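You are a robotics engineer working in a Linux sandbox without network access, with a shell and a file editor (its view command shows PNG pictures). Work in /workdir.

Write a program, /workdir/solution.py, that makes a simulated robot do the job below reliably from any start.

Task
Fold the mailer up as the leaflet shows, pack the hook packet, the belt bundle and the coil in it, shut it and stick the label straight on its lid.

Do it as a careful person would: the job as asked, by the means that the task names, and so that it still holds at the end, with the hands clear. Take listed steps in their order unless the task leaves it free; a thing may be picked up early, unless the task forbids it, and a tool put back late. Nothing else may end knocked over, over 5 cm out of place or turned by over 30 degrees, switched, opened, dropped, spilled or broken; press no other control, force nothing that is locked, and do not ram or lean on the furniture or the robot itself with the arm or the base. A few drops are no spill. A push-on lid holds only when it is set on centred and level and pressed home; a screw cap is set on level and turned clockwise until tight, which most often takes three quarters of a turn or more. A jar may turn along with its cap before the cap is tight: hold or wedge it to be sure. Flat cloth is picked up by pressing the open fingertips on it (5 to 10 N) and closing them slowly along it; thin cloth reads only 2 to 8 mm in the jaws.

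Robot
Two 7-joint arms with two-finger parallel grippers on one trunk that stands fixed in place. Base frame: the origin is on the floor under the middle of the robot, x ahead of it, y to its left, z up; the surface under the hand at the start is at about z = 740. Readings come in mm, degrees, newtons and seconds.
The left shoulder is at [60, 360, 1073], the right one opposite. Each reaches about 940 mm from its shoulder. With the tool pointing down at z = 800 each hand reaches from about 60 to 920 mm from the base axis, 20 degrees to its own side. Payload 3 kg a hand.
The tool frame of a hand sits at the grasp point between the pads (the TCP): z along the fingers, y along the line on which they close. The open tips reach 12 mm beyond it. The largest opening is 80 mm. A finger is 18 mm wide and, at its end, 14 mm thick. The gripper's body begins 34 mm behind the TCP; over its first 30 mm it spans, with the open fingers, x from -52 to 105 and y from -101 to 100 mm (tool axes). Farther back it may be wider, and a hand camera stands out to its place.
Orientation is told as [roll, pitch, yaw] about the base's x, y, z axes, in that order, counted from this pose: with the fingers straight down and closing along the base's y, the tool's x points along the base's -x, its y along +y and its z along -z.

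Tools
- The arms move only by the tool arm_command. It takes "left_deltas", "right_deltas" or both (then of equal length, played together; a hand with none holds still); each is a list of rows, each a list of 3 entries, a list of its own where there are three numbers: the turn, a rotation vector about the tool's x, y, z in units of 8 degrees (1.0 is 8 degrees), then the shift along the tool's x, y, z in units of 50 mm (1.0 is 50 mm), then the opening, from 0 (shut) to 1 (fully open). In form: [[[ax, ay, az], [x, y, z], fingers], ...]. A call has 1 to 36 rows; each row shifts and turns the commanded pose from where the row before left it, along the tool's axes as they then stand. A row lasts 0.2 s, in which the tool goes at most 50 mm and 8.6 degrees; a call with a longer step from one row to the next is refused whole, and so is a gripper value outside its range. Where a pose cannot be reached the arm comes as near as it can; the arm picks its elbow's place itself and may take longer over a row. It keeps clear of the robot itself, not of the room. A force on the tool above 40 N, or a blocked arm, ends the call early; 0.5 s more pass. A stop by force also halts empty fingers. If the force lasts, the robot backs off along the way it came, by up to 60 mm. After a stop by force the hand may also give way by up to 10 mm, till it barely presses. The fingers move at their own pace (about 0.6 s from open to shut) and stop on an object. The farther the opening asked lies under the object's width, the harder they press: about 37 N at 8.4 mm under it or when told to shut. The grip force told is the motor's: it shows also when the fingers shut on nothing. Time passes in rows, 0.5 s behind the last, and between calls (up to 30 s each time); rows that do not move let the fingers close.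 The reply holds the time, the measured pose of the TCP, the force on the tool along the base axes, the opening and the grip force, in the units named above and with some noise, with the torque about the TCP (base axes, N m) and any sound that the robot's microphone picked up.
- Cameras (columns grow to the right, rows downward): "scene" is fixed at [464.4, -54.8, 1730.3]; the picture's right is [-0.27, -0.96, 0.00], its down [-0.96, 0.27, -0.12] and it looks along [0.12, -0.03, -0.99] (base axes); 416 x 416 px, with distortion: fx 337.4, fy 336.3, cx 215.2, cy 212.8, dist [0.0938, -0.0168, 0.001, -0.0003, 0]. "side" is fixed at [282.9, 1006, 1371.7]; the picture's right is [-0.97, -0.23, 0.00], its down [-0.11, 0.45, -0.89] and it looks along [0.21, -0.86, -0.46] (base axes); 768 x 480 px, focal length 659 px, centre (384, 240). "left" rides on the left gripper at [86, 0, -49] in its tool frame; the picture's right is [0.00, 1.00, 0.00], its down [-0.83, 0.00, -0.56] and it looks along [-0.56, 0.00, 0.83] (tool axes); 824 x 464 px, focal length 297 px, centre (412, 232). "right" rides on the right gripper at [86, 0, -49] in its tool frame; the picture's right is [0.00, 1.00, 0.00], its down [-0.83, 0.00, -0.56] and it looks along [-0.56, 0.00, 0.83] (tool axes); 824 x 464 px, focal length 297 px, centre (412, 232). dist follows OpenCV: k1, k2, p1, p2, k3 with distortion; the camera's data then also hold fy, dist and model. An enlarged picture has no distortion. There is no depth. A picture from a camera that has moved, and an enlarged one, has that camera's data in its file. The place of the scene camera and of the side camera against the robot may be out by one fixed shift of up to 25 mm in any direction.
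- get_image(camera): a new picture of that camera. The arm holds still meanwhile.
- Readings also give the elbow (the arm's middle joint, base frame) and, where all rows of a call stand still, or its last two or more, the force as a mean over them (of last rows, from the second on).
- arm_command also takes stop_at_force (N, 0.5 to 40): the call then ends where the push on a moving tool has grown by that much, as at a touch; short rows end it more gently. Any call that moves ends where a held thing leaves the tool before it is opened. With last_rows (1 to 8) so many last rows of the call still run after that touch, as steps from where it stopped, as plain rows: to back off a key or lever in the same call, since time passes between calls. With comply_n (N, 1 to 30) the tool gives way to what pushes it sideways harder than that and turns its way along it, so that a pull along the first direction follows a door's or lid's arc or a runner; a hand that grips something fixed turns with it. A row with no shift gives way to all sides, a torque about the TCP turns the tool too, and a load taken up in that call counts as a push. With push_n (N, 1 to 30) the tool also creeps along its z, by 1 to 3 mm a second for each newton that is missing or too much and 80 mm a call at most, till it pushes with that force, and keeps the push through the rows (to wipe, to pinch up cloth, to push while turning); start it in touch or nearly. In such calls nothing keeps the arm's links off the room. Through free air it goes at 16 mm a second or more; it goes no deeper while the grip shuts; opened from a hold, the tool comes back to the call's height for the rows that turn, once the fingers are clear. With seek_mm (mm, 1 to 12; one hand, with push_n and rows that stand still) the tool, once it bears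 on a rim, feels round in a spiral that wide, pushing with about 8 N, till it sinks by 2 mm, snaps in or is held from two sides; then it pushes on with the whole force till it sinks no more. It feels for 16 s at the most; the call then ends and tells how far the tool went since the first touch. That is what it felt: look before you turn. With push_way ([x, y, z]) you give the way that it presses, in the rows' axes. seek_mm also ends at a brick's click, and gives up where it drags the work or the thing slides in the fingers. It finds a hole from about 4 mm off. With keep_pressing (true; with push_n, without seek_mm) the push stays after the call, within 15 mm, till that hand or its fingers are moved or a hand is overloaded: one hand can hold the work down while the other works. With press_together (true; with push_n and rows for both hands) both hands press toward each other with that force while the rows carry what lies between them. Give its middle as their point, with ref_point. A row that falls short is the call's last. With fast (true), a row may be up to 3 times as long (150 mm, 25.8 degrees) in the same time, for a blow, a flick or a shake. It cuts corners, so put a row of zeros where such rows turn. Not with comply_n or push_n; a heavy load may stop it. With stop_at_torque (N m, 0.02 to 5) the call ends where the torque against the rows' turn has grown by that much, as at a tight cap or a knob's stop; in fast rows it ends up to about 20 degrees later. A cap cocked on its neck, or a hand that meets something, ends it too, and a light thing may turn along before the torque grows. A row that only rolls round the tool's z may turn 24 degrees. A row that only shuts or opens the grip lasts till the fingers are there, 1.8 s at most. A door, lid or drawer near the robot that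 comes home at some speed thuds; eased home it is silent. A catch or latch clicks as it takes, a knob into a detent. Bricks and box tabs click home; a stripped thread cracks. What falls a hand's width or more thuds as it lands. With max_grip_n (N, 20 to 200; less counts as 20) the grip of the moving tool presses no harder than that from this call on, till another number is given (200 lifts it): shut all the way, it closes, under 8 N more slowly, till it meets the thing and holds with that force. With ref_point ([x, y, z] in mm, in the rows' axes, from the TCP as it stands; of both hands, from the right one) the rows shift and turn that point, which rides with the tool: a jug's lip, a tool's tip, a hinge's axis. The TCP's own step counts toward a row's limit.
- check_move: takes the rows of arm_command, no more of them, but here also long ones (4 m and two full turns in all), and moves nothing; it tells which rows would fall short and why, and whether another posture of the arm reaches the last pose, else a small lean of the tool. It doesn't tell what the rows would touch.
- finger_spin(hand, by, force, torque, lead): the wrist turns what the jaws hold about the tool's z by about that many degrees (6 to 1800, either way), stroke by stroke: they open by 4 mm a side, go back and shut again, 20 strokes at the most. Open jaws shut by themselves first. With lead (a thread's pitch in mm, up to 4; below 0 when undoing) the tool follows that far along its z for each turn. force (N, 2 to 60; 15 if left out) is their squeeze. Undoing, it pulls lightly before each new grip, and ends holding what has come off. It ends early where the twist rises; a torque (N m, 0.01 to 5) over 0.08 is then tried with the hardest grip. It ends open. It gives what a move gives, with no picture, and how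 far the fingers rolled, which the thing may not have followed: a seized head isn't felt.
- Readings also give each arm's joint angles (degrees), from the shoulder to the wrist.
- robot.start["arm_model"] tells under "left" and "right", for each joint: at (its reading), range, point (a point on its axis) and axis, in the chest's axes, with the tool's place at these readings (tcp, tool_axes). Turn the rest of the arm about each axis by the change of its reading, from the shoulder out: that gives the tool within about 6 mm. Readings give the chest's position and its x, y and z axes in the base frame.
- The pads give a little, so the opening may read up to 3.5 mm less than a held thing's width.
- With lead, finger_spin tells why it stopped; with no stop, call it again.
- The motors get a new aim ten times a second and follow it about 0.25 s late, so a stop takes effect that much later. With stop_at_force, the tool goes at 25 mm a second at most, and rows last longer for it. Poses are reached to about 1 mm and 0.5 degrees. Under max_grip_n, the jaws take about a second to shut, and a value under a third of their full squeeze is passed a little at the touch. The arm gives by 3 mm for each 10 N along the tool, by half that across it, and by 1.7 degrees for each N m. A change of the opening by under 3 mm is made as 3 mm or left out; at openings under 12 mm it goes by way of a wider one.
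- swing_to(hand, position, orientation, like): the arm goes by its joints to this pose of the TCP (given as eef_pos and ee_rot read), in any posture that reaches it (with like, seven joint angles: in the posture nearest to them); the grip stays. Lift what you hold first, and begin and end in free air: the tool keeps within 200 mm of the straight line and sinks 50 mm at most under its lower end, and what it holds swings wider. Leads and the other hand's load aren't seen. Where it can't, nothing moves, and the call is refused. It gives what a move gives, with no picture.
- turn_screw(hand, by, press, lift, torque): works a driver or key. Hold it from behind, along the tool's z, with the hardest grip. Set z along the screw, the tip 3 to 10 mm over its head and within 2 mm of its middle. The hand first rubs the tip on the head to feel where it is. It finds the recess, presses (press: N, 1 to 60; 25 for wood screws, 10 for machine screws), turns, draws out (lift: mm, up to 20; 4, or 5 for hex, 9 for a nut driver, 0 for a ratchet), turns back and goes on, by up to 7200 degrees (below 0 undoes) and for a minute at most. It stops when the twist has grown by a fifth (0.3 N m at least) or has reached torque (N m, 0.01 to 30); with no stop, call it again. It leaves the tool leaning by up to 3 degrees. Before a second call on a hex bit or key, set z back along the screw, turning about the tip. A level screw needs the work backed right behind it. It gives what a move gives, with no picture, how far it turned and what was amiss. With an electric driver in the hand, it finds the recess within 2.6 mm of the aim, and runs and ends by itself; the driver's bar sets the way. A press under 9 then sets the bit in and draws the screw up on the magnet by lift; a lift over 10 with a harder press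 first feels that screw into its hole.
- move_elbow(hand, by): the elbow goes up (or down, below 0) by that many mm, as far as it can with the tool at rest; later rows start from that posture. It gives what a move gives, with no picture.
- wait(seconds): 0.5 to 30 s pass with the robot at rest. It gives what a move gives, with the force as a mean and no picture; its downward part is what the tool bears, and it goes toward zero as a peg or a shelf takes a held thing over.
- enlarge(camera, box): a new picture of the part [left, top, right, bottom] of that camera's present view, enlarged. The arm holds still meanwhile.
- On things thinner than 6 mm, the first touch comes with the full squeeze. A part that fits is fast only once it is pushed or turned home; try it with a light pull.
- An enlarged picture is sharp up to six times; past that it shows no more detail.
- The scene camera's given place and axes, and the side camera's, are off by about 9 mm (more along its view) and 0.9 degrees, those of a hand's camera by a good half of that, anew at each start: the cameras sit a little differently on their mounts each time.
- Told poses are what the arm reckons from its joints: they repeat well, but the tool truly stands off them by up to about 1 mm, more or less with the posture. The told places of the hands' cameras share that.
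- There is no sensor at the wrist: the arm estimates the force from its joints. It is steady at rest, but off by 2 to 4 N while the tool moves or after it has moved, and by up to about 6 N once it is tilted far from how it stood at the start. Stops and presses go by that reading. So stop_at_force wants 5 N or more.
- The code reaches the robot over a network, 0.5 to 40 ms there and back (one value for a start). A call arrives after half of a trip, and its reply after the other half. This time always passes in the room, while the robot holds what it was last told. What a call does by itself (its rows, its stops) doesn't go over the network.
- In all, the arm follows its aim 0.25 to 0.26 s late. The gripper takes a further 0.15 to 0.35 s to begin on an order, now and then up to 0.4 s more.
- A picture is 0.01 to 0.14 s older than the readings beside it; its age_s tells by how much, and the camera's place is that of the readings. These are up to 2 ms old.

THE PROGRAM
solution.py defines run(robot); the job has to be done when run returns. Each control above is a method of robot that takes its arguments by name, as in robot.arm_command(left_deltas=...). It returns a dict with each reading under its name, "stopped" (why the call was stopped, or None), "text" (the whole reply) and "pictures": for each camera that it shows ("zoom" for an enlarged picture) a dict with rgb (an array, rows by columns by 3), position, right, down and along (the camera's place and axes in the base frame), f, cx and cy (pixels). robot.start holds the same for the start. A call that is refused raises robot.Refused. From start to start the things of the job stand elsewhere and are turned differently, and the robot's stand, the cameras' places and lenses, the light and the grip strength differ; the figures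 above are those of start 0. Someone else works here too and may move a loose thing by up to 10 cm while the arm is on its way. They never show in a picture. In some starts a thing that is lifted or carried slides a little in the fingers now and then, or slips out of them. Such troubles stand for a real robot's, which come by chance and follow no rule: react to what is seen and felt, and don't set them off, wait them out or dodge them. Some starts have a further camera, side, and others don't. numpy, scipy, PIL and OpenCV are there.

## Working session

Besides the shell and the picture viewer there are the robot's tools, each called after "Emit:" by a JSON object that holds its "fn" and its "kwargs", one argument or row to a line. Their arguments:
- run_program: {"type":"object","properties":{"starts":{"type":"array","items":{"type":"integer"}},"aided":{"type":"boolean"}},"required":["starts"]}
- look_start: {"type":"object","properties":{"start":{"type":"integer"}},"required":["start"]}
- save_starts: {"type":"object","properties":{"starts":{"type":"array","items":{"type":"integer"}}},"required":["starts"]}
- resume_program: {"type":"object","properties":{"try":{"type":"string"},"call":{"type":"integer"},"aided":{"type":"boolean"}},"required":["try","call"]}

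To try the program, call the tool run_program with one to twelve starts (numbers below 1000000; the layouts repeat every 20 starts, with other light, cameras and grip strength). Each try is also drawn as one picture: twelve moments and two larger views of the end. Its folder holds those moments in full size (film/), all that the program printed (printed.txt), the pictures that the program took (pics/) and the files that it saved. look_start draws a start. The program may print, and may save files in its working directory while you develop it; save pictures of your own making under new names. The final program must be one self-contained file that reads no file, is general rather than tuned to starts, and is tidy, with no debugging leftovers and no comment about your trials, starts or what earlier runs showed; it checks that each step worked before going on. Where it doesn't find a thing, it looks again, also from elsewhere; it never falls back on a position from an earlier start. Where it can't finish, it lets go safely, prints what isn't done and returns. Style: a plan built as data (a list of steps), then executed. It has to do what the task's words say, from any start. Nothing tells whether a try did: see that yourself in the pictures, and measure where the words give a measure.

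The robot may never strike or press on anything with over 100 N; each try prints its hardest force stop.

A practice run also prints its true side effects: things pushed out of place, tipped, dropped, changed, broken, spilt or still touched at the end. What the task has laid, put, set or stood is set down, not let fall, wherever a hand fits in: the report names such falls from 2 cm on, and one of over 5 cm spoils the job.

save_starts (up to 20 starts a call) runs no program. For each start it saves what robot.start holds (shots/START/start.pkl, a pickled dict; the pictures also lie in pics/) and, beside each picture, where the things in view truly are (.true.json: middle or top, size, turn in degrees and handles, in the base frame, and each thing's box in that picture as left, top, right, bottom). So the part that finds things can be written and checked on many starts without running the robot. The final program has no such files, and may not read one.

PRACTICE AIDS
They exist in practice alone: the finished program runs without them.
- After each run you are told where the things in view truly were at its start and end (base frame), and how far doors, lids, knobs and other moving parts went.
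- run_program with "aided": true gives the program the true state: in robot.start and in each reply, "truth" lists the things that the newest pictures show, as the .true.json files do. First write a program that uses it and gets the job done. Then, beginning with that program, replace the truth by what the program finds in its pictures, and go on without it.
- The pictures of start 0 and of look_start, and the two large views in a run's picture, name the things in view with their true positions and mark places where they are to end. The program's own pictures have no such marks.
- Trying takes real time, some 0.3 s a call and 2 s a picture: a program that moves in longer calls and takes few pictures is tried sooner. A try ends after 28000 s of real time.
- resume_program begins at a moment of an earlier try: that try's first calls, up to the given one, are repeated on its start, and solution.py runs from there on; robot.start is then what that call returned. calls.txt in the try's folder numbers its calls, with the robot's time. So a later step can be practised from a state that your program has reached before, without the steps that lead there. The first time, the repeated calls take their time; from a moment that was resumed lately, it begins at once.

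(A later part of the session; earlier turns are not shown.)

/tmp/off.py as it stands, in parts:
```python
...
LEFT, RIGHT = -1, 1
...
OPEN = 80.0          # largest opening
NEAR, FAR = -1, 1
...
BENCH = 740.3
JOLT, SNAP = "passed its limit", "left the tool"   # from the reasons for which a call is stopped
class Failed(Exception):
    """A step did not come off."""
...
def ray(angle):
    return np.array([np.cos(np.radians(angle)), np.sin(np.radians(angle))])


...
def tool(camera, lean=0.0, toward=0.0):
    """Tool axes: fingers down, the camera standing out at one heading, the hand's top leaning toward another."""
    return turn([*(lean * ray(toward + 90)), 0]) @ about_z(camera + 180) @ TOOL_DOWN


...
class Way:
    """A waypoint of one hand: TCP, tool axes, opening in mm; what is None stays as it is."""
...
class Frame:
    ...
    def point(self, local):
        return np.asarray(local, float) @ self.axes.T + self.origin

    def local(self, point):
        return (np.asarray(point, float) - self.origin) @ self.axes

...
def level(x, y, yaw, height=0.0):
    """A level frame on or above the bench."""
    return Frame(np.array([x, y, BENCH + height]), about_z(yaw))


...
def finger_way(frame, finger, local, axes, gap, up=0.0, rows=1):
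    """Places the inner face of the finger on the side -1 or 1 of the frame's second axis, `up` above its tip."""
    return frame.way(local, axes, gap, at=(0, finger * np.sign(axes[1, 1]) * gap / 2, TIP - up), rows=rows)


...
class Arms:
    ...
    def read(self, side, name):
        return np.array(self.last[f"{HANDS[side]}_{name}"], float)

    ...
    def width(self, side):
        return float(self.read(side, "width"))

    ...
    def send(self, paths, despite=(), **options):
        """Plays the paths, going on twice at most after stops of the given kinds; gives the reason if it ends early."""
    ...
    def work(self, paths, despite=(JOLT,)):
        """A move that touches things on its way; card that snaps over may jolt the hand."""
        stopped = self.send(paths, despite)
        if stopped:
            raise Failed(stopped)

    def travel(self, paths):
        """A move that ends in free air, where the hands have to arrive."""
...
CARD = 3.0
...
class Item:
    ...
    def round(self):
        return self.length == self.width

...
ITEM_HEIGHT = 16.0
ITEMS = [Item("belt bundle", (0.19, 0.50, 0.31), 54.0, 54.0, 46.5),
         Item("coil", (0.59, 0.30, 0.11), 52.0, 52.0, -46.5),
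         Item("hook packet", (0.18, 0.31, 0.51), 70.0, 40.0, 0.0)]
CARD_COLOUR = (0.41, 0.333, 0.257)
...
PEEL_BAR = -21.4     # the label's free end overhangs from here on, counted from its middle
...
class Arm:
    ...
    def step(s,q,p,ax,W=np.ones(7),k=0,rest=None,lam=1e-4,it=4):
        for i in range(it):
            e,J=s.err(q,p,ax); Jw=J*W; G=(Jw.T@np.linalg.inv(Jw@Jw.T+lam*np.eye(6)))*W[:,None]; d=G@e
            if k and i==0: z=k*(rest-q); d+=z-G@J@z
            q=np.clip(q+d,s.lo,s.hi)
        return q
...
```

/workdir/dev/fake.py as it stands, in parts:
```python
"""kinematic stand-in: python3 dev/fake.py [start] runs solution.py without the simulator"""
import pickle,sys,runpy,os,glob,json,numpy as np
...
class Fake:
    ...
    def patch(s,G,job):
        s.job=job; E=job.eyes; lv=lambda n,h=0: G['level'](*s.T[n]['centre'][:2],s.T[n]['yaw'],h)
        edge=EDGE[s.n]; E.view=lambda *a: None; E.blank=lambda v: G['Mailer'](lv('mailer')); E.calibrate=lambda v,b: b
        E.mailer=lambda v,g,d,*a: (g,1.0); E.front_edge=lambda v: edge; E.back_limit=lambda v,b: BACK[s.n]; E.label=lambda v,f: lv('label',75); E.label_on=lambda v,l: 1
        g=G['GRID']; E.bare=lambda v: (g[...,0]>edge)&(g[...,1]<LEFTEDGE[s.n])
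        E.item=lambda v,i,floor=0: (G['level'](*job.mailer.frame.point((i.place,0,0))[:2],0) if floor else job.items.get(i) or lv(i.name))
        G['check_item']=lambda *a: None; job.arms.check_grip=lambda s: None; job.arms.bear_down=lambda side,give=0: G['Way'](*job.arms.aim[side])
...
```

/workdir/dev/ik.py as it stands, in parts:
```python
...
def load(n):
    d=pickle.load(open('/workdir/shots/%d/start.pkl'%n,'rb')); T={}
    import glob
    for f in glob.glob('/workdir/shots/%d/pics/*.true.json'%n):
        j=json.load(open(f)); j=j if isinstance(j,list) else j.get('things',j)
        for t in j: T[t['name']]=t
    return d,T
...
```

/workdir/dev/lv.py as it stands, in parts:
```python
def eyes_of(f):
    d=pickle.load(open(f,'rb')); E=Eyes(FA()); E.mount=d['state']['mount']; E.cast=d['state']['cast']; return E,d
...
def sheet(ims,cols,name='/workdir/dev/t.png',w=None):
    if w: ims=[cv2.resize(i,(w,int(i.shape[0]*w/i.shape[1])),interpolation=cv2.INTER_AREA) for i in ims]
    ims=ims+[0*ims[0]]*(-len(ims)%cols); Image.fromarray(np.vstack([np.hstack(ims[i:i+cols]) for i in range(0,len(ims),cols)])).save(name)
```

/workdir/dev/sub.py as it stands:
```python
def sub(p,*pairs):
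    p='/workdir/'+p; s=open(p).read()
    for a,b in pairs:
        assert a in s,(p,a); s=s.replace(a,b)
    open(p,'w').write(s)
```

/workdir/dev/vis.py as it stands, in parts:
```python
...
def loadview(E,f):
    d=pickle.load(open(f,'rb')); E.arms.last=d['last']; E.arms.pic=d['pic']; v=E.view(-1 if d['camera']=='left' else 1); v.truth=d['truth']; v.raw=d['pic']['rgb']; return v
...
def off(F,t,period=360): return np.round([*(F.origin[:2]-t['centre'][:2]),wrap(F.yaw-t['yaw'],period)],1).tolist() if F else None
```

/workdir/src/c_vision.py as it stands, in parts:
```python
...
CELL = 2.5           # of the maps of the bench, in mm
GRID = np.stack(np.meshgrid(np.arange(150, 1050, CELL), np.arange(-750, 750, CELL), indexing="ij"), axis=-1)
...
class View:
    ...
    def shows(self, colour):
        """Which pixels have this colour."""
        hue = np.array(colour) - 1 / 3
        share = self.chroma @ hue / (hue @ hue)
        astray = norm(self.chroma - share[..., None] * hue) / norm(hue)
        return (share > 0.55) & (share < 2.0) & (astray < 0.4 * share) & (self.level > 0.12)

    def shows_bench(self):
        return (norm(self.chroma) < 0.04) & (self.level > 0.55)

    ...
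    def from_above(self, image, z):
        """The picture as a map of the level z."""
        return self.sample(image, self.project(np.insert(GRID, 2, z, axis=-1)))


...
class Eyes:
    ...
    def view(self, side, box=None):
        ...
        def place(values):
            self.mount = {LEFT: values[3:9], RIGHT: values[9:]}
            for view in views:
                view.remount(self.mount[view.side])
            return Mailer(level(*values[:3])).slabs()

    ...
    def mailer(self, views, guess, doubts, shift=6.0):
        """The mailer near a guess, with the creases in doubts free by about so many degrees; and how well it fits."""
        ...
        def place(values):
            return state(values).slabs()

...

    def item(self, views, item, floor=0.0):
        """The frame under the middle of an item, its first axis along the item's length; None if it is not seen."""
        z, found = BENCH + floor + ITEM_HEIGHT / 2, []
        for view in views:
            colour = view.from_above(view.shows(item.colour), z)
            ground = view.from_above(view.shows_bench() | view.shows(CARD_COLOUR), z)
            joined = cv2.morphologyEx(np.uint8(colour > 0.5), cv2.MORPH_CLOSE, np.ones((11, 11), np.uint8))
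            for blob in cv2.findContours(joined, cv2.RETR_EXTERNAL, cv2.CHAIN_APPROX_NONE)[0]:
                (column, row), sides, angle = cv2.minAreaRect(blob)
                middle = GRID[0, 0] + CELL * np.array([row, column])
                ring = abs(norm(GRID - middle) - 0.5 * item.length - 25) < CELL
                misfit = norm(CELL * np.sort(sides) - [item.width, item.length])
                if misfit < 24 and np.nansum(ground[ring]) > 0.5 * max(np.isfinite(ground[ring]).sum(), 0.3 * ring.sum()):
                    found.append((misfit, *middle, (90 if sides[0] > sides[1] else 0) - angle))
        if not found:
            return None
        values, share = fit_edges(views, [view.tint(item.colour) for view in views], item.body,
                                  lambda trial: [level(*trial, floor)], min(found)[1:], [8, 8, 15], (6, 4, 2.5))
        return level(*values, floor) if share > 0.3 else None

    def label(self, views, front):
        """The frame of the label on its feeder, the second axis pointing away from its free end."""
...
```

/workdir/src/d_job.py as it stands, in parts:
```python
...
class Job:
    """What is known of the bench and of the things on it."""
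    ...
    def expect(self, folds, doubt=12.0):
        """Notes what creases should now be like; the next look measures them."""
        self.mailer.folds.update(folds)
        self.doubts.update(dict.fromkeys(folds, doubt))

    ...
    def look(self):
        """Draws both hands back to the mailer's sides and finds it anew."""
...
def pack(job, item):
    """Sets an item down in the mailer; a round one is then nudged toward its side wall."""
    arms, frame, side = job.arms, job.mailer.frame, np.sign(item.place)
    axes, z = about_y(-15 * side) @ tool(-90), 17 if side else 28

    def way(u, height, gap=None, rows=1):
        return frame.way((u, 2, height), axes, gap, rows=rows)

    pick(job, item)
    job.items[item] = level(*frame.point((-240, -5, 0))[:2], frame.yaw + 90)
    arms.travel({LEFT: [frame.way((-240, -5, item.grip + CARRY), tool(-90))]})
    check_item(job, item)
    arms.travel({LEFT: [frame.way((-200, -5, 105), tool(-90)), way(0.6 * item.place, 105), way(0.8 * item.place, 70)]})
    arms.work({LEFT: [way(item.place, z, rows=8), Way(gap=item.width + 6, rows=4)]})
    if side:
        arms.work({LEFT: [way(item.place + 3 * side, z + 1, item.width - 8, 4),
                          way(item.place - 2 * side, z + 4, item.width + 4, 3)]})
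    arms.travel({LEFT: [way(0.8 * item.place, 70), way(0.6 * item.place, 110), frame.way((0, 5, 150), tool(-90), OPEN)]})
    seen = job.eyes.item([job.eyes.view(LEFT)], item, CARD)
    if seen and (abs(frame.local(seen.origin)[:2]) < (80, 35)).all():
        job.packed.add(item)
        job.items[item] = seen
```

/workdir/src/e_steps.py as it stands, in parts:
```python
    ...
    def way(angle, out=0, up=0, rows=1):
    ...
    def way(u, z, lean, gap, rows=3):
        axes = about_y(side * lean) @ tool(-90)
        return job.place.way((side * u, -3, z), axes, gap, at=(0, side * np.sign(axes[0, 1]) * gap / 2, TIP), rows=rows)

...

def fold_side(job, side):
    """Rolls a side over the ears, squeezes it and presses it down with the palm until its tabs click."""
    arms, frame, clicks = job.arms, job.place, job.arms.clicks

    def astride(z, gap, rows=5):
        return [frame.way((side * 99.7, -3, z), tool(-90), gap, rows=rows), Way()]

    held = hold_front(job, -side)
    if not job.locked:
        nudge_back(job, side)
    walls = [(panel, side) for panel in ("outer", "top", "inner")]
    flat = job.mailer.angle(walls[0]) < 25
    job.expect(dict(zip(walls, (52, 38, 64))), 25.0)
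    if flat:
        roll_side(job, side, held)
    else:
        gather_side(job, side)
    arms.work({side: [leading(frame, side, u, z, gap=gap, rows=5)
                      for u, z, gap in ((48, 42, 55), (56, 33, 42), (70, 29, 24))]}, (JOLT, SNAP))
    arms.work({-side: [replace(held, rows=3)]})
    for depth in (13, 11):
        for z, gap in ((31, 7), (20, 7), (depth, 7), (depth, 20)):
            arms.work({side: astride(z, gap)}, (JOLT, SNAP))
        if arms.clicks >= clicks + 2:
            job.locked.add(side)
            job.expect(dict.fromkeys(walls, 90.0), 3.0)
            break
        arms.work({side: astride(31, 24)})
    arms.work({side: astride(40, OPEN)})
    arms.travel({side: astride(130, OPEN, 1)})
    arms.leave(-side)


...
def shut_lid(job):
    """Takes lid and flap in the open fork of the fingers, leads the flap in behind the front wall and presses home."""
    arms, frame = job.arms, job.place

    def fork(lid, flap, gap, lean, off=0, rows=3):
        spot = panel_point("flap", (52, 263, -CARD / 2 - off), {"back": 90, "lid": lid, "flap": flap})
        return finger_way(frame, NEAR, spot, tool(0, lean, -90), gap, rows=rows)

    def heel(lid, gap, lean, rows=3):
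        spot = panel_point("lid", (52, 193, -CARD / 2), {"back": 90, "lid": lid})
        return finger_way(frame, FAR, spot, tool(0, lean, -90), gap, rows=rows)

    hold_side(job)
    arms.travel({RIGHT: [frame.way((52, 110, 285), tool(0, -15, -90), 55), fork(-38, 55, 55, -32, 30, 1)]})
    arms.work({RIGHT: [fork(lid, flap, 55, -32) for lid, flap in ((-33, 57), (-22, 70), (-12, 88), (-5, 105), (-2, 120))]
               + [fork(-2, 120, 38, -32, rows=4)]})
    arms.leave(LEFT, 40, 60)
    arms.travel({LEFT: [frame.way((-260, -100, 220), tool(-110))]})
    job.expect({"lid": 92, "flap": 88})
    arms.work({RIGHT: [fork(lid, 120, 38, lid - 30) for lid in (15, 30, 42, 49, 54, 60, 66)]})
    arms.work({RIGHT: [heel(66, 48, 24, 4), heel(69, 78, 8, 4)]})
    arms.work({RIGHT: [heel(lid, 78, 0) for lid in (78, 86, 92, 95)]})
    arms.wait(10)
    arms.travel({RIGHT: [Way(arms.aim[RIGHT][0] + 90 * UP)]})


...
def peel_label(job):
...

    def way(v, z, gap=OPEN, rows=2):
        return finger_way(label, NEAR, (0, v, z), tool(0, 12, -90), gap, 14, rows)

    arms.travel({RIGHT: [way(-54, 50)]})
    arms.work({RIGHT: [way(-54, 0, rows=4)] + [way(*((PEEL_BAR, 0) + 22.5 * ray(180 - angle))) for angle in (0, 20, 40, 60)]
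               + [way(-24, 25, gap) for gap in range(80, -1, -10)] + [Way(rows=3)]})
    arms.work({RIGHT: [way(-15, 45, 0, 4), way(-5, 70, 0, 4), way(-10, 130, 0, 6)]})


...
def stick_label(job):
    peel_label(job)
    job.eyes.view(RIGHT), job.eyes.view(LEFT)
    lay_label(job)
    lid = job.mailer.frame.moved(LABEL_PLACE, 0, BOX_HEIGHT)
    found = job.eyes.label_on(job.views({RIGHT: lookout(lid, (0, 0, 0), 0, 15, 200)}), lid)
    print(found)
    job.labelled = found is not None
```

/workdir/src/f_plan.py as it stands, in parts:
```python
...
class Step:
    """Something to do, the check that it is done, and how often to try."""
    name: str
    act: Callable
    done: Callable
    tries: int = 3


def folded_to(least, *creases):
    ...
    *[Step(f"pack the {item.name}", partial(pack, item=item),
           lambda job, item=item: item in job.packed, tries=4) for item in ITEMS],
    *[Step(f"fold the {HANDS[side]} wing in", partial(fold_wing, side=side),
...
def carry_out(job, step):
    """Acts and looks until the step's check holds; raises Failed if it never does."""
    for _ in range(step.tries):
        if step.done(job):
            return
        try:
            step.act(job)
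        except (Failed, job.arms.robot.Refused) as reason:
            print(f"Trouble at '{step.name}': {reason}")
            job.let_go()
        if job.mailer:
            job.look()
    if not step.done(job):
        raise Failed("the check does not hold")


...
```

```bash
cd /workdir && dev/L 076_start8 3 52 175; echo ------; dev/L 076_start2 8 30 175; echo -----; dev/L 076_start11 8 22 175
```

```text
== 3 fold the front wall up
 59 160.8 lift_front:1160/fold_front L[0,-1,2] w0.0 R[-1,-3,1] w79.6 J[24,22,26,151,-83,17,39] >337,1,742 y-90 t0 
 60 163.4 lift_front:1161/fold_front L[5,1,1] w0.0 m2 R[-4,-3,-1] w80.0 m3 J[24,24,25,150,-86,17,41] >334,-4,742 y-89 t0 
 61 165.4 lift_front:1163/fold_front R[-4,-2,0] w79.8 J[26,10,29,156,-81,21,43] >334,-5,767 y-89 t11 ba=4 li=4 fl=3
 62 168.7 lift_front:1165/fold_front L[1,-1,1] w0.0 R[0,-1,-1] w79.6 J[28,16,24,147,-111,44,63] >476,-7,770 y-89 t11 
 63 170.5 lift_front:1166/fold_front R[-1,-2,-2] w79.8 J[28,18,23,146,-113,44,64] >480,-13,769 y-87 t9 
 64 176.0 lift_front:1167/fold_front R[4,-2,6] w2.7 m3 J[30,22,24,146,-114,49,68] >463,-18,746 y-88 t3 fr=37 li=0
 65 179.8 lift_front:1168/fold_front L[0,-3,1] w0.0 J[-53,17,65,124,-20,50,-16] R[2,-5,6] w2.7 m3 J[30,22,24,146,-114,49,68] >462,-18,746 y-88 t3 
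 66 185.1 fold_front:1183 R[-1,-1,2] w2.7 J[-10,51,46,107,-15,69,-46] >481,-22,744 y-91 t1 fr=126 ba=1
 67 194.7 wait:324/fold_front >481,-22,743 y-91 t1 
 68 197.8 fold_front:1185 R[0,0,-2] w2.7 >478,-21,744 y-90 t1 fr=80
 69 199.8 leave:320/fold_front R[0,-1,-2] w39.7 >479,-21,742 y-90 t0 fr=74
 70 201.1 leave:321/fold_front R[-1,-1,0] w39.7 >479,-21,742 y-90 t0 
 71 203.7 views:855/look L[0,0,1] w79.8 J[-97,31,113,136,-18,53,-61] R[-2,-2,0] w79.8 >479,-21,742 y-90 t0 
 72 208.7 views:855/look L[-1,-1,1] w79.8 >479,-21,742 y-90 t0 
LOOK True [0.99] 1.2s at [477.4, -22.0, -89.9] off [-1.6, -1.0, 0.1] tilt 0 | fr 73/? | true fr=74
   J [[38, -13, -25, 137, 11, 52, -83], [-11, -12, 22, 136, 23, 55, -92]]
== 4 fold the back wall up
 75 213.4 take:310/lift_wing R[0,-3,1] w49.8 J[-98,-23,145,151,-2,-1,-38] >479,-21,742 y-90 t0 
 76 216.4 take:311/lift_wing R[0,-3,1] w2.7 J[-98,-23,145,151,-2,-1,-38] >477,-21,742 y-90 t0 
 77 218.7 lift_wing:1204/fold_back R[0,-2,0] w2.7 J[-122,-16,163,155,-6,-11,-39] >480,-3,777 y-90 t12 fr=71 Ro=2 Rt=5 Ri=4
 78 223.1 take:310/lift_wing L[0,-1,3] w79.8 >480,-3,776 y-90 t12 
 79 226.2 take:311/lift_wing L[-1,-2,4] w2.5 >480,-3,776 y-90 t12 Lw=20
 80 228.5 lift_wing:1206/fold_back L[-2,0,3] w2.5 J[21,47,-18,94,72,83,-60] R[0,-1,-1] w2.7 J[-72,-41,135,152,22,-16,-38] >477,1,759 y-90 t18 Lw=24 Rt=1
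 81 230.4 leave:320/lift_wing R[0,-1,-2] w39.7 J[-71,-41,134,152,22,-15,-38] >477,2,761 y-89 t16 Lw=22
 82 231.8 leave:321/lift_wing R[0,-2,-2] w39.7 J[-50,-36,119,158,26,-7,-40] >476,1,761 y-89 t16 
 83 234.8 lift_wing:1208/fold_back R[1,-2,-2] w65.7 J[-115,-22,141,145,38,22,-98] >477,1,761 y-89 t16 Ri=1
 84 236.9 lift_wing:1209/fold_back L[-2,-2,2] w2.5 J[23,44,-18,101,75,75,-72] R[1,-1,3] w65.9 m2 J[-118,-30,147,141,54,20,-109] >477,1,752 y-89 t4 ba=12 li=13 Ro=-0
 85 238.8 fold_back:1220 R[-1,1,14] w65.9 m6 J[-117,-32,146,140,57,21,-112] >476,1,755 y-89 t3 ba=15 Ro=-2 Ri=3
 86 240.2 bear_down:305/fold_back R[-4,0,29] w65.9 m10 J[-117,-32,146,140,57,21,-112] >476,1,755 y-89 t3 
 87 244.2 fold_back:1229 L[4,0,5] w2.5 m2 J[21,24,-15,127,83,73,-137] R[-4,0,28] w65.9 m10 J[-117,-32,146,140,57,21,-112] >474,2,742 y-89 t1 li=-1 Lw=-0 Ro=0 Ri=1
 88 245.3 fold_back:1229 L[6,2,11] w2.7 m5 J[21,22,-14,132,85,71,-141] R[-4,0,28] w65.9 m10 J[-117,-32,146,140,57,21,-112] >473,2,741 y-88 t0 li=-14
 89 246.5 fold_back:1229 L[4,0,12] w2.7 m5 J[22,20,-14,135,86,71,-143] R[-4,0,28] w65.9 m10 J[-117,-32,146,140,57,21,-112] >473,2,741 y-88 t0 li=-32
 90 247.6 fold_back:1229 L[4,0,9] w2.5 m3 J[22,20,-13,137,86,70,-145] R[-4,0,28] w65.9 m10 J[-117,-32,146,140,57,21,-112] >473,2,741 y-88 t0 
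 91 248.8 fold_back:1229 L[3,1,10] w2.5 m4 J[22,20,-13,138,88,70,-147] R[-4,0,29] w65.9 m10 J[-117,-32,146,140,57,21,-112] >473,2,741 y-88 t0 
 92 249.9 fold_back:1229 L[4,1,15] w2.7 m6 J[22,19,-13,141,91,68,-154] R[-4,0,28] w65.7 m10 J[-117,-32,146,140,57,21,-112] >473,2,742 y-88 t0 Lbe=-5 Rbe=-5
 93 251.1 fold_back:1229 L[4,2,23] w2.7 m8 J[22,18,-12,143,93,67,-160] R[-4,1,28] w65.7 m10 J[-117,-32,146,140,57,21,-112] >473,2,742 y-88 t1 Lbe=-12 Rbe=-12 Ro=-2
 94 254.6 wait:324/fold_back L[3,1,16] w2.5 J[22,19,-12,143,94,67,-160] R[-4,0,28] w65.7 J[-117,-32,146,140,57,21,-112] >473,2,742 y-88 t1 Lbe=-22 Rbe=-22
 95 255.7 fold_back:1229 L[5,0,24] w2.5 m8 J[22,18,-12,144,96,67,-164] R[-3,0,29] w65.7 m10 J[-117,-32,146,140,57,21,-112] >473,2,743 y-88 t1 Lbe=-26 Rbe=-26
 96 259.3 wait:324/fold_back L[4,1,18] w2.5 J[22,19,-12,144,96,67,-165] R[-3,1,28] w65.7 J[-117,-32,146,140,57,21,-112] >473,2,743 y-88 t1 Lbe=-35 Rbe=-35
 97 260.4 fold_back:1229 L[4,3,27] w2.5 m9 J[22,19,-12,146,98,66,-168] R[-2,1,28] w65.7 m10 J[-117,-32,146,140,57,21,-112] >473,2,744 y-88 t1 Lbe=-42 Rbe=-42 Ro=-4
 98 264.0 wait:324/fold_back L[3,1,14] w2.5 J[22,19,-12,145,98,66,-169] R[-4,1,28] w65.7 J[-117,-32,146,140,57,21,-112] >473,2,743 y-88 t1 Lbe=-60 Rbe=-60
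 99 274.5 wait:324/fold_back L[3,0,12] w2.5 J[22,19,-12,145,98,66,-169] R[-4,1,28] w65.7 J[-117,-32,146,140,57,21,-112] >473,2,743 y-88 t1 Lbe=-62 Rbe=-62
100 277.4 fold_back:1241 L[-3,3,6] w2.5 m6 J[20,30,-15,120,77,81,-118] R[2,2,26] w65.7 m11 J[-117,-33,146,140,57,21,-111] >477,7,745 y-89 t2 fl=28 Lbe=-35 Rbe=-35 Ro=2 the rig
101 279.8 leave:320/fold_back L[-1,0,4] w29.6 m6 J[20,30,-15,120,77,81,-119] R[2,2,26] w65.7 m11 J[-117,-32,146,140,57,21,-111] >477,7,742 y-89 t0 li=-30 Lw=4 hardest press of
102 281.1 leave:321/fold_back L[-1,-2,5] w29.6 J[16,29,-18,118,72,85,-118] R[2,2,26] w65.7 m11 J[-117,-32,146,140,57,21,-111] >477,7,742 y-89 t0  hardest press of base, trunk 
103 283.0 fold_back:1243 R[0,-2,0] w65.7 m2 J[-66,-6,87,150,12,31,-79] >476,6,741 y-89 t0  hardest press of base, trunk or arm so far: 35 N
104 283.9 fold_back:1243 R[0,-1,0] w65.7 J[-66,-6,87,150,12,31,-79] >476,6,741 y-89 t0  hardest press of base, trunk or arm so far: 35 N
105 286.7 views:855/look L[0,-1,1] w80.0 R[-1,-3,-2] w79.8 J[-43,-19,53,135,34,60,-100] >476,6,741 y-89 t0  hardest press of base, trunk or arm so far: 35 N
106 289.7 views:855/look R[0,0,0] w79.8 >476,6,741 y-89 t0  hardest press of base, trunk or arm so far: 35 N
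LOOK True [0.7] 2.5s at [474.2, 4.8, -89.1] off [-1.8, -1.2, -0.1] tilt 0 | ba 89/? li -17/-30 Lbe -37/-35 Rbe -37/-35 | true fr=73 ba=15 li=-30 fl=28 Lw=4 Lbe=-35 Rbe=-35
   J [[27, -12, -14, 136, 14, 52, -85], [38, -12, -24, 136, 11, 52, -83]]
------
== 8 roll and lock the left wall
178 467.5 take:310/hold_front R[-1,1,0] w50.0 J[35,31,15,127,5,10,-48] >480,171,741 y-90 t0 
179 470.5 take:311/hold_front R[-1,1,0] w2.7 J[35,31,15,127,5,10,-48] >479,171,743 y-90 t1 li=-30
180 471.9 hold_front:1252/fold_side R[0,0,1] w2.7 >481,172,742 y-90 t0 
181 473.2 bear_down:305/hold_front R[-3,-3,14] w2.7 m6 >481,172,741 y-90 t0 
182 476.8 roll_side:1327/fold_side L[0,-1,0] w70.0 J[27,12,-48,142,40,45,-53] R[-2,-3,13] w2.7 m6 >481,172,741 y-90 t0 
183 479.4 roll_side:1328/fold_side R[-2,1,-1] w2.7 J[10,34,38,133,11,1,-61] >480,168,773 y-90 t12 
184 480.7 roll_side:1329/fold_side L[0,0,0] w70.0 >480,168,773 y-90 t12 
185 481.9 roll_side:1330/fold_side L[0,5,1] w69.5 m2 >480,166,771 y-90 t11 
186 484.5 roll_side:1331/fold_side L[1,4,2] w69.9 R[1,-2,0] w2.7 J[34,31,16,126,8,12,-51] >480,171,742 y-90 t0 Lo=26 Lt=13 Li=12
187 485.8 bear_down:305/roll_side R[-2,-3,10] w2.7 m5 J[34,31,16,126,8,12,-51] >480,171,741 y-90 t0 
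188 491.2 roll_side:1333/fold_side L[-1,0,2] w70.0 R[-2,-3,11] w2.7 m5 J[34,31,16,126,8,12,-51] >481,171,741 y-90 t0 Lbe=90 Lo=90 Lt=99 Li=14
189 494.8 fold_side:1365 L[-1,0,0] w23.1 m3 >481,172,742 y-90 t0 Lfe=94 Li=61 stopped in row 14 (left hand): the held thing left the tool
190 496.6 fold_side:1365 L[0,0,7] w23.1 m3 R[-1,2,8] w2.7 m6 J[34,32,17,126,8,12,-51] >481,172,741 y-90 t0 
191 497.8 fold_side:1367 L[0,-1,6] w23.1 m3 R[1,4,-2] w2.7 >481,172,742 y-90 t0 
192 499.9 fold_side:1370 L[0,-2,3] w17.7 m2 >480,172,742 y-90 t0 Lfe=90 Lt=83 Li=84
193 501.7 fold_side:1370 L[-7,2,35] w14.8 m13 >480,172,741 y-90 t0 Lt=74 Li=97
194 502.6 fold_side:1370 L[1,3,6] w11.6 m20 >481,171,742 y-90 t0 Lt=69 Li=107 stopped in row 2 (left hand): the force on the tool passed its limit at 43 N (the readings are fr
195 504.7 fold_side:1370 L[-2,2,5] w9.4 m13 R[-1,-2,2] w2.7 >481,171,742 y-90 t0 Lt=92 Li=89 heard: click, click stopped in row 8 (left hand): the force on the tool passed its
196 506.3 fold_side:1370 L[-1,1,5] w9.4 m13 R[0,1,0] w2.7 >480,171,742 y-90 t0  stopped in row 4 (left hand): the force on the tool passed its limit at 42 N (the readings are 
!! Trouble at 'roll and lock the left wall': stopped in row 4 (left hand): the force on the tool passed its limit at 42 N (the readings are from after the stop)
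197 508.1 let_go:895 L[-1,0,1] w39.4 >481,171,742 y-90 t0 
198 510.6 let_go:897 L[0,0,2] w39.4 >481,171,742 y-90 t0 
199 512.4 let_go:895 R[0,1,-1] w32.8 >481,171,741 y-90 t0 
200 514.7 let_go:897 R[-1,1,-1] w32.8 >481,171,741 y-90 t0 
201 518.5 views:855/look L[0,0,0] w79.4 J[69,-42,-71,135,-28,63,-73] R[0,1,-1] w80.1 >481,171,741 y-90 t0 
202 520.1 views:855/look L[0,1,-1] w79.4 >481,171,741 y-90 t0 
LOOK True [0.95] 2.4s at [479.8, 169.4, -90.1] off [-1.2, -1.6, -0.1] tilt 0 | fr 88/? ba 89/? li -30/-30 Lo 90/90 Lt 48/91 Li 71/89 | true fr=90 ba=89 li=-30 Lw=4 Lfe=90 Lbe=
   J [[38, -17, -45, 136, 2, 57, -97], [19, -1, 12, 126, 16, 49, -69]]
205 525.8 take:310/hold_front R[0,1,0] w50.0 J[37,31,14,128,8,10,-49] >481,171,741 y-90 t0 
-----
== 8 roll and lock the left wall
180 459.6 take:310/hold_front R[0,0,2] w49.6 m2 J[42,32,11,124,12,12,-51] >481,191,741 y-90 t0 
181 460.5 take:310/hold_front R[0,0,2] w49.6 m2 J[42,32,11,124,12,12,-51] >481,191,741 y-90 t0 
182 461.4 take:310/hold_front R[0,0,0] w49.6 J[42,32,10,124,12,11,-51] >481,191,741 y-90 t0 
183 464.3 take:311/hold_front R[1,1,-1] w2.6 J[42,32,10,124,12,11,-51] >481,191,743 y-90 t2 li=-31
184 465.6 hold_front:1252/fold_side R[0,-1,0] w2.6 >481,191,742 y-90 t0 
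185 467.0 bear_down:305/hold_front R[0,-1,9] w2.6 m6 >481,192,742 y-90 t0 
186 470.5 roll_side:1327/fold_side L[1,0,0] w69.9 J[28,14,-52,140,42,48,-57] R[-2,-1,10] w2.6 m5 >481,192,742 y-90 t0 
187 473.0 roll_side:1328/fold_side R[1,0,0] w2.6 J[17,34,34,130,20,2,-67] >480,188,774 y-90 t12 
188 474.3 roll_side:1329/fold_side L[0,0,0] w69.9 >480,187,774 y-90 t12 
189 475.4 roll_side:1330/fold_side L[1,5,1] w69.3 >480,186,773 y-90 t12 
190 477.9 roll_side:1331/fold_side L[0,2,2] w69.6 R[0,-4,0] w2.6 >481,191,742 y-90 t0 Lo=26 Lt=13 Li=12
191 479.3 bear_down:305/roll_side R[1,-4,9] w2.6 m4 >481,191,741 y-90 t0 
192 480.6 bear_down:305/roll_side R[0,-5,10] w2.6 m6 >481,191,741 y-90 t0 
193 485.9 roll_side:1333/fold_side L[-1,0,4] w69.9 R[0,-3,11] w2.6 m5 >481,192,741 y-90 t0 Lbe=90 Lo=90 Lt=99
194 489.6 fold_side:1365 L[0,-2,0] w23.2 m3 >480,193,742 y-90 t0 Lfe=93 Li=61 stopped in row 15 (left hand): the held thing left the tool
195 490.9 fold_side:1365 L[-1,-2,8] w23.2 m3 R[-2,1,10] w2.6 m5 >481,192,741 y-90 t0 
196 492.1 fold_side:1367 L[-1,-3,7] w23.2 m3 R[0,4,0] w2.6 >481,192,741 y-90 t0 
197 494.5 fold_side:1370 L[0,2,8] w9.0 m3 >481,190,741 y-90 t0 Lfe=90 Lt=72 Li=108
198 496.8 fold_side:1370 L[0,3,21] w9.3 m6 >481,190,741 y-90 t0 Lt=86 Li=94 heard: click, click
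199 498.6 fold_side:1370 L[-1,1,3] w9.3 m13 >480,190,742 y-90 t0 Lt=90 Li=90 stopped in row 6 (left hand): 40N
200 500.1 fold_side:1370 L[-1,0,3] w9.3 m13 R[0,-2,1] w2.6 >480,190,742 y-90 t0  stopped in row 4 (left hand): the force on the tool passed its limit at 42 N (the readings are
```

```bash
cd /workdir && cat dev/off.sh dev/vis.py dev/lv.py dev/sub.py | head -90; python3 - <<'E'
import json,glob
for n in range(20):
    T={}
    for f in glob.glob('shots/%d/pics/*.true.json'%n):
        j=json.load(open(f)); T.update({t['name']:t for t in (j if isinstance(j,list) else j.get('things',j))})
    print(n,T['label']['centre'],T['label']['yaw'],end=' | ')
E
```

```text
#!/bin/bash
cd /workdir; cat src/a_motion.py src/b_model.py dev/coll.py "$@" - > /tmp/off.py; python3 /tmp/off.py
import pickle,glob,time
from PIL import Image
class FA(Arms):
    def __init__(s): s.last={}
    def picture(s,camera,box=None): return s.pic
def loadview(E,f):
    d=pickle.load(open(f,'rb')); E.arms.last=d['last']; E.arms.pic=d['pic']; v=E.view(-1 if d['camera']=='left' else 1); v.truth=d['truth']; v.raw=d['pic']['rgb']; return v
def draw(v,body,slabs,im=None,k=2):
    im=cv2.resize(v.raw,None,fx=k,fy=k,interpolation=cv2.INTER_CUBIC) if im is None else im
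    for p in silhouette(v,body,slabs)[1]: cv2.circle(im,tuple(np.round((p+.5)*k-.5).astype(int).tolist()),1,(255,0,255),-1)
    return im
def off(F,t,period=360): return np.round([*(F.origin[:2]-t['centre'][:2]),wrap(F.yaw-t['yaw'],period)],1).tolist() if F else None
def eyes_of(f):
    d=pickle.load(open(f,'rb')); E=Eyes(FA()); E.mount=d['state']['mount']; E.cast=d['state']['cast']; return E,d
def trueM(d,E):
    m=d['truth']['mailer']; return Mailer(level(*m['centre'][:2],m['yaw']),{})
def sheet(ims,cols,name='/workdir/dev/t.png',w=None):
    if w: ims=[cv2.resize(i,(w,int(i.shape[0]*w/i.shape[1])),interpolation=cv2.INTER_AREA) for i in ims]
    ims=ims+[0*ims[0]]*(-len(ims)%cols); Image.fromarray(np.vstack([np.hstack(ims[i:i+cols]) for i in range(0,len(ims),cols)])).save(name)
def sub(p,*pairs):
    p='/workdir/'+p; s=open(p).read()
    for a,b in pairs:
        assert a in s,(p,a); s=s.replace(a,b)
    open(p,'w').write(s)
0 [618.0, -351.0, 815.0] -90.0 | 1 [628.0, -425.0, 815.0] -108.0 | 2 [527.0, -330.0, 815.0] -123.0 | 3 [572.0, -390.0, 815.0] -60.0 | 4 [683.0, -401.0, 815.0] -91.0 | 5 [549.0, -457.0, 815.0] -66.0 | 6 [484.0, -450.0, 815.0] -63.0 | 7 [710.0, -361.0, 815.0] -85.0 | 8 [393.0, -500.0, 815.0] -114.0 | 9 [460.0, -316.0, 815.0] -93.0 | 10 [561.0, -391.0, 815.0] -116.0 | 11 [586.0, -205.0, 815.0] -79.0 | 12 [487.0, -352.0, 815.0] -81.0 | 13 [577.0, -378.0, 815.0] -102.0 | 14 [431.0, -437.0, 815.0] -127.0 | 15 [587.0, -323.0, 815.0] -126.0 | 16 [498.0, -383.0, 815.0] -110.0 | 17 [619.0, -325.0, 815.0] -67.0 | 18 [538.0, -451.0, 815.0] -99.0 | 19 [535.0, -510.0, 815.0] -81.0 | 
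```

```bash
cd /workdir && dev/off.sh src/c_vision.py dev/vis.py dev/lv.py <<'E'
f='/workdir/runs/076_start8/v/0231.pkl'
E,d=eyes_of(f); v=loadview(E,f); print(d['where'],d['truth']['coil']['centre'])
it=ITEMS[1]
a=v.raw.copy(); m=v.shows(it.colour); b=a.copy(); b[m]=(255,0,255); c=a.copy(); c[v.shows(CARD_COLOUR)]=(0,255,0)
sheet([a,b,c],3,w=620)
E
```

```text
pack:1127 [482.0, 48.0, 751.0]
```

View /workdir/dev/t.png

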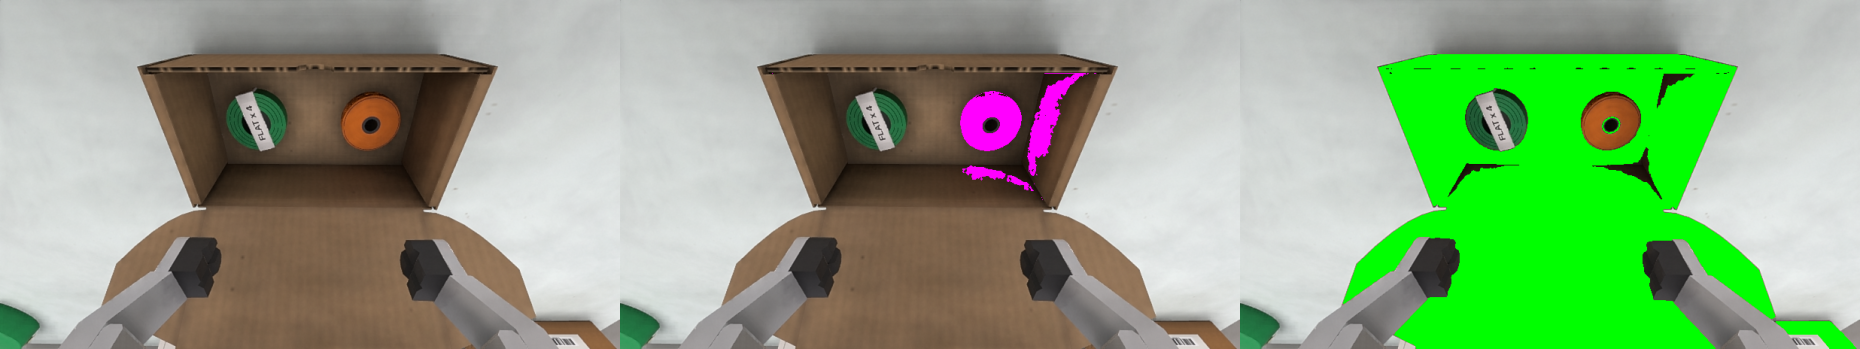

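```bash
cd /workdir
python3 - <<'E'
import sys; sys.path.insert(0,'dev')
from sub import sub
sub('src/c_vision.py',
("""    def shows_bench(self):""",
"""    def shows_item(self, item):
        return self.shows(item.colour) & ~self.shows(CARD_COLOUR)

    def shows_bench(self):"""),
("""    def item(self, views, item, floor=0.0):""","""    def item(self, views, item):"""),
("""        z, found = BENCH + floor + ITEM_HEIGHT / 2, []""","""        z, found = BENCH + ITEM_HEIGHT / 2, []"""),
("""view.from_above(view.shows(item.colour), z)""","""view.from_above(view.shows_item(item), z)"""),
("""lambda trial: [level(*trial, floor)], min(found)""","""lambda trial: [level(*trial)], min(found)"""),
("""        return level(*values, floor) if share > 0.3 else None
""","""        return level(*values) if share > 0.3 else None

    def contents(self, view, box):
        \"\"\"The items of which a fair part shows on the floor of the box.\"\"\"
        floor = (abs(box.local(np.insert(GRID, 2, BENCH, axis=-1))[..., :2]) < (94, 54)).all(axis=-1)
        return {item for item in ITEMS if CELL ** 2 * np.nansum(
            view.from_above(view.shows_item(item), BENCH + ITEM_HEIGHT)[floor]) > 0.15 * item.length * item.width}
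"""))
sub('src/d_job.py',
("""    arms.travel({LEFT: [way(0.8 * item.place, 70), way(0.6 * item.place, 110), frame.way((0, 5, 150), tool(-90), OPEN)]})
    seen = job.eyes.item([job.eyes.view(LEFT)], item, CARD)
    if seen and (abs(frame.local(seen.origin)[:2]) < (80, 35)).all():
        job.packed.add(item)
        job.items[item] = seen
""","""    arms.travel({LEFT: [way(0.8 * item.place, 70), way(0.6 * item.place, 110)]})


def look_inside(job):
    \"\"\"Sees from above what lies in the mailer.\"\"\"
    frame = job.mailer.frame
    job.arms.travel({LEFT: [frame.way((0, 5, 150), tool(-90), OPEN)]})
    job.packed = job.eyes.contents(job.eyes.view(LEFT), frame)
    job.items.update(dict.fromkeys(job.packed, frame))
    job.look()
"""))
sub('src/e_steps.py',
('''def fold_side(job, side):
    """Rolls a side over the ears, squeezes it and presses it down with the palm until its tabs click."""
    arms, frame, clicks = job.arms, job.place, job.arms.clicks

    def astride(z, gap, rows=5):
        return [frame.way((side * 99.7, -3, z), tool(-90), gap, rows=rows), Way()]

    held''','''def lock_side(job, side):
    """Squeezes a rolled side until its tabs stand over their slots, then presses it down with the palm; did they click?"""
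    arms, wanted = job.arms, job.arms.clicks + 2

    def astride(z, gap, rows=4):
        return {side: [job.place.way((side * 99.7, -3, z), tool(-90), gap, rows=rows), Way()]}

    for z in (32, 34, 31, 34, 31, 34, 31):
        arms.work(astride(z, 7), (JOLT, SNAP))
        if arms.width(side) < 11.5:
            break
    for z in (25, 21, 18.5, 16, 13.5, 11):
        clicked = arms.clicks >= wanted
        if arms.send(astride(z, 7), (SNAP,)) or clicked or arms.read(side, "contact_force")[2] > 29:
            break
    arms.send({side: [Way(gap=20, rows=4)]})
    arms.work(astride(32, 24), (JOLT, SNAP))
    return arms.clicks >= wanted


def fold_side(job, side):
    """Rolls a side over the ears and locks it."""
    arms, frame = job.arms, job.place
    held'''),
('''    for depth in (13, 11):
        for z, gap in ((31, 7), (20, 7), (depth, 7), (depth, 20)):
            arms.work({side: astride(z, gap)}, (JOLT, SNAP))
        if arms.clicks >= clicks + 2:
            job.locked.add(side)
            job.expect(dict.fromkeys(walls, 90.0), 3.0)
            break
        arms.work({side: astride(31, 24)})
    arms.work({side: astride(40, OPEN)})
    arms.travel({side: astride(130, OPEN, 1)})
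''','''    if lock_side(job, side) or lock_side(job, side):
        job.locked.add(side)
        job.expect(dict.fromkeys(walls, 90.0), 3.0)
    arms.travel({side: [frame.way((side * 99.7, -3, z), tool(-90), OPEN, rows=4) for z in (40, 130)]})
'''),
('''    def way(v, z, gap=OPEN, rows=2):
        return finger_way(label, NEAR, (0, v, z), tool(0, 12, -90), gap, 14, rows)

    arms.travel({RIGHT: [way(-54, 50)]})
    arms.work({RIGHT: [way(-54, 0, rows=4)] + [way(*((PEEL_BAR, 0) + 22.5 * ray(180 - angle))) for angle in (0, 20, 40, 60)]
               + [way(-24, 25, gap) for gap in range(80, -1, -10)] + [Way(rows=3)]})
    arms.work({RIGHT: [way(-15, 45, 0, 4), way(-5, 70, 0, 4), way(-10, 130, 0, 6)]})
''','''    def way(v, z, gap=64, rows=2):
        return finger_way(label, NEAR, (0, v, z), tool(0, 30, -90), gap, 12, rows)

    arc = [(PEEL_BAR, 0) + 22.6 * ray(180 - angle) for angle in (0, 20, 40, 55, 66)]
    arms.travel({RIGHT: [way(-58, 60), way(-58, 20)]})
    arms.work({RIGHT: [way(-58, -9, rows=4), way(-44, -9, rows=3)] + [way(*place, rows=3) for place in arc]})
    arms.work({RIGHT: [way(*arc[-1], gap) for gap in range(56, -1, -8)] + [Way(rows=4)]})
    arms.work({RIGHT: [way(-18, 43, 0, 4), way(-8, 68, 0, 4), way(-10, 130, 0, 6)]})
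    if eyes.label([eyes.view(RIGHT)], job.edge):
        raise Failed("the label is still on the feeder")
'''),
('''    job.eyes.view(RIGHT), job.eyes.view(LEFT)
''',''),
('''    job.expect({"lid": 92, "flap": 88})
''','''    job.expect({"lid": 92})
    job.mailer.folds["flap"] = 88
'''))
sub('src/f_plan.py',
('''    tries: int = 3
''','''    tries: int = 3
    look: Callable = Job.look
'''),
("item in job.packed, tries=4) for","item in job.packed, tries=4, look=look_inside) for"),
("            job.look()\n","            step.look(job)\n"))
sub('dev/fake.py',("""E.label=lambda v,f: lv('label',75);""","""E.label=lambda v,f: None if s.s['right_width']<1 else lv('label',75); E.contents=lambda v,b: {i for i in G['ITEMS'] if i in job.packed or abs(b.local(job.items[i].origin)[0]+240)<1};"""),
("""E.item=lambda v,i,floor=0: (G['level'](*job.mailer.frame.point((i.place,0,0))[:2],0) if floor else job.items.get(i) or lv(i.name))""","""E.item=lambda v,i: job.items.get(i) or lv(i.name)"""))
E
cat dev/fakeall.sh; cat dev/lv.py
dev/off.sh src/c_vision.py dev/vis.py dev/lv.py <<'E'
for f in sorted(glob.glob('/workdir/runs/07[56]_start*/v/*.pkl')):
    d=pickle.load(open(f,'rb'))
    if d['where'].startswith('pack:'):
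        E,d=eyes_of(f); v=loadview(E,f); F=level(*d['state']['frame'][:2],d['state']['frame'][3])
        floor = (abs(F.local(np.insert(GRID, 2, BENCH, axis=-1))[..., :2]) < (94, 54)).all(axis=-1)
        print(f[14:],d['tag'],[round(CELL**2*np.nansum(v.from_above(v.shows_item(i),BENCH+16)[floor])/i.length/i.width,2) for i in ITEMS])
    if d['where'].startswith('pick:'):
        E,d=eyes_of(f); v=loadview(E,f); print(f[14:],[off(E.item([v],i),d['truth'][i.name],180) for i in ITEMS])
E
```

```text
cd /workdir; dev/dev.sh ''; (python3 dev/fake.py 0 1 2 3 4 5 6 7 8 9 >/tmp/a.txt 2>&1 & python3 dev/fake.py 10 11 12 13 14 15 16 17 18 19 > /tmp/b.txt 2>&1; wait); cat /tmp/a.txt /tmp/b.txt | grep -v "^ok" | sed 's/np.[a-z0-9]*//g;s/robot time//' | tr '\n' ';'; echo; python3 dev/reach.py
def eyes_of(f):
    d=pickle.load(open(f,'rb')); E=Eyes(FA()); E.mount=d['state']['mount']; E.cast=d['state']['cast']; return E,d
def trueM(d,E):
    m=d['truth']['mailer']; return Mailer(level(*m['centre'][:2],m['yaw']),{})
def sheet(ims,cols,name='/workdir/dev/t.png',w=None):
    if w: ims=[cv2.resize(i,(w,int(i.shape[0]*w/i.shape[1])),interpolation=cv2.INTER_AREA) for i in ims]
    ims=ims+[0*ims[0]]*(-len(ims)%cols); Image.fromarray(np.vstack([np.hstack(ims[i:i+cols]) for i in range(0,len(ims),cols)])).save(name)
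075_start0/v/0014.pkl [[-0.8, 0.3, -88.1], None, None]
075_start0/v/0022.pkl [None, [-1.8, 1.4, 55.3], [-0.6, -0.2, 0.3]]
075_start0/v/0031.pkl [None, None, [-1.0, -0.3, 0.1]]
075_start11/v/0014.pkl [None, [0.2, -0.7, 47.6], None]
075_start11/v/0022.pkl [None, None, [-0.1, -1.9, -0.4]]
075_start11/v/0030.pkl [[-0.2, -1.1, 81.1], None, None]
075_start15/v/0014.pkl [[-0.8, -0.7, 89.0], None, [-0.6, 0.3, 0.2]]
075_start15/v/0022.pkl [[-1.0, -0.3, -82.2], None, None]
075_start2/v/0014.pkl [None, None, [-0.9, -1.5, 0.2]]
075_start2/v/0022.pkl [[-1.4, -1.5, 88.4], None, None]
075_start2/v/0030.pkl [None, [-1.4, -0.4, 29.3], None]
075_start8/v/0014.pkl [[0.1, -2.0, 2.0], None, None]
075_start8/v/0022.pkl [None, [-0.2, -0.6, -15.1], None]
076_start0/v/0014.pkl [[0.2, -0.6, 83.9], None, None]
076_start0/v/0022.pkl [None, [-1.0, 0.4, 3.9], [0.1, -1.6, 0.4]]
076_start0/v/0030.pkl [None, None, [-0.1, -0.3, 0.2]]
076_start0/v/0203.pkl [[0.1, -0.5, 76.7], None, None]
076_start0/v/0211.pkl pack the belt bundle [np.float32(0.46), np.float32(0.0), np.float32(0.0)]
076_start0/v/0217.pkl [None, [-0.8, -0.5, 25.5], [0.3, -0.5, 0.5]]
076_start0/v/0225.pkl pack the coil [np.float32(0.45), np.float32(0.81), np.float32(0.0)]
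076_start0/v/0231.pkl [None, None, [-0.3, 0.4, 0.5]]
076_start0/v/0238.pkl pack the hook packet [np.float32(0.45), np.float32(0.82), np.float32(0.46)]
076_start11/v/0014.pkl [None, [-0.1, -0.6, -87.1], None]
076_start11/v/0022.pkl [None, None, [4.6, 1.9, -0.4]]
076_start11/v/0024.pkl [None, None, [-0.1, -1.9, -0.4]]
076_start11/v/0026.pkl [None, None, [-0.1, -1.6, -0.2]]
076_start11/v/0034.pkl [[-0.3, -0.8, 78.4], None, None]
076_start2/v/0014.pkl [None, None, [-1.1, -1.5, 0.1]]
076_start2/v/0022.pkl [[-1.3, -1.8, 75.7], None, None]
076_start2/v/0030.pkl [None, [-1.3, -0.8, 9.4], None]
076_start8/v/0014.pkl [[0.0, -1.8, 2.4], None, None]
076_start8/v/0022.pkl [None, [-0.0, -0.8, 68.5], None]
076_start8/v/0209.pkl [[0.4, -1.2, 1.7], None, None]
076_start8/v/0217.pkl pack the belt bundle [np.float32(0.46), np.float32(0.0), np.float32(0.0)]
076_start8/v/0223.pkl [None, [-0.9, -0.8, 69.8], [-0.3, -1.8, -0.2]]
076_start8/v/0231.pkl pack the coil [np.float32(0.46), np.float32(0.81), np.float32(0.0)]
076_start8/v/0237.pkl [None, None, None]
076_start8/v/0243.pkl [None, None, None]
076_start8/v/0248.pkl [None, None, None]
076_start8/v/0254.pkl [None, None, None]
076_start8/v/0261.pkl [None, None, None]
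076_start8/v/0265.pkl [None, None, None]
076_start8/v/0269.pkl [None, [-2.8, -3.4, 12.4], None]
076_start8/v/0273.pkl [None, None, None]
076_start8/v/0280.pkl [None, None, None]
```

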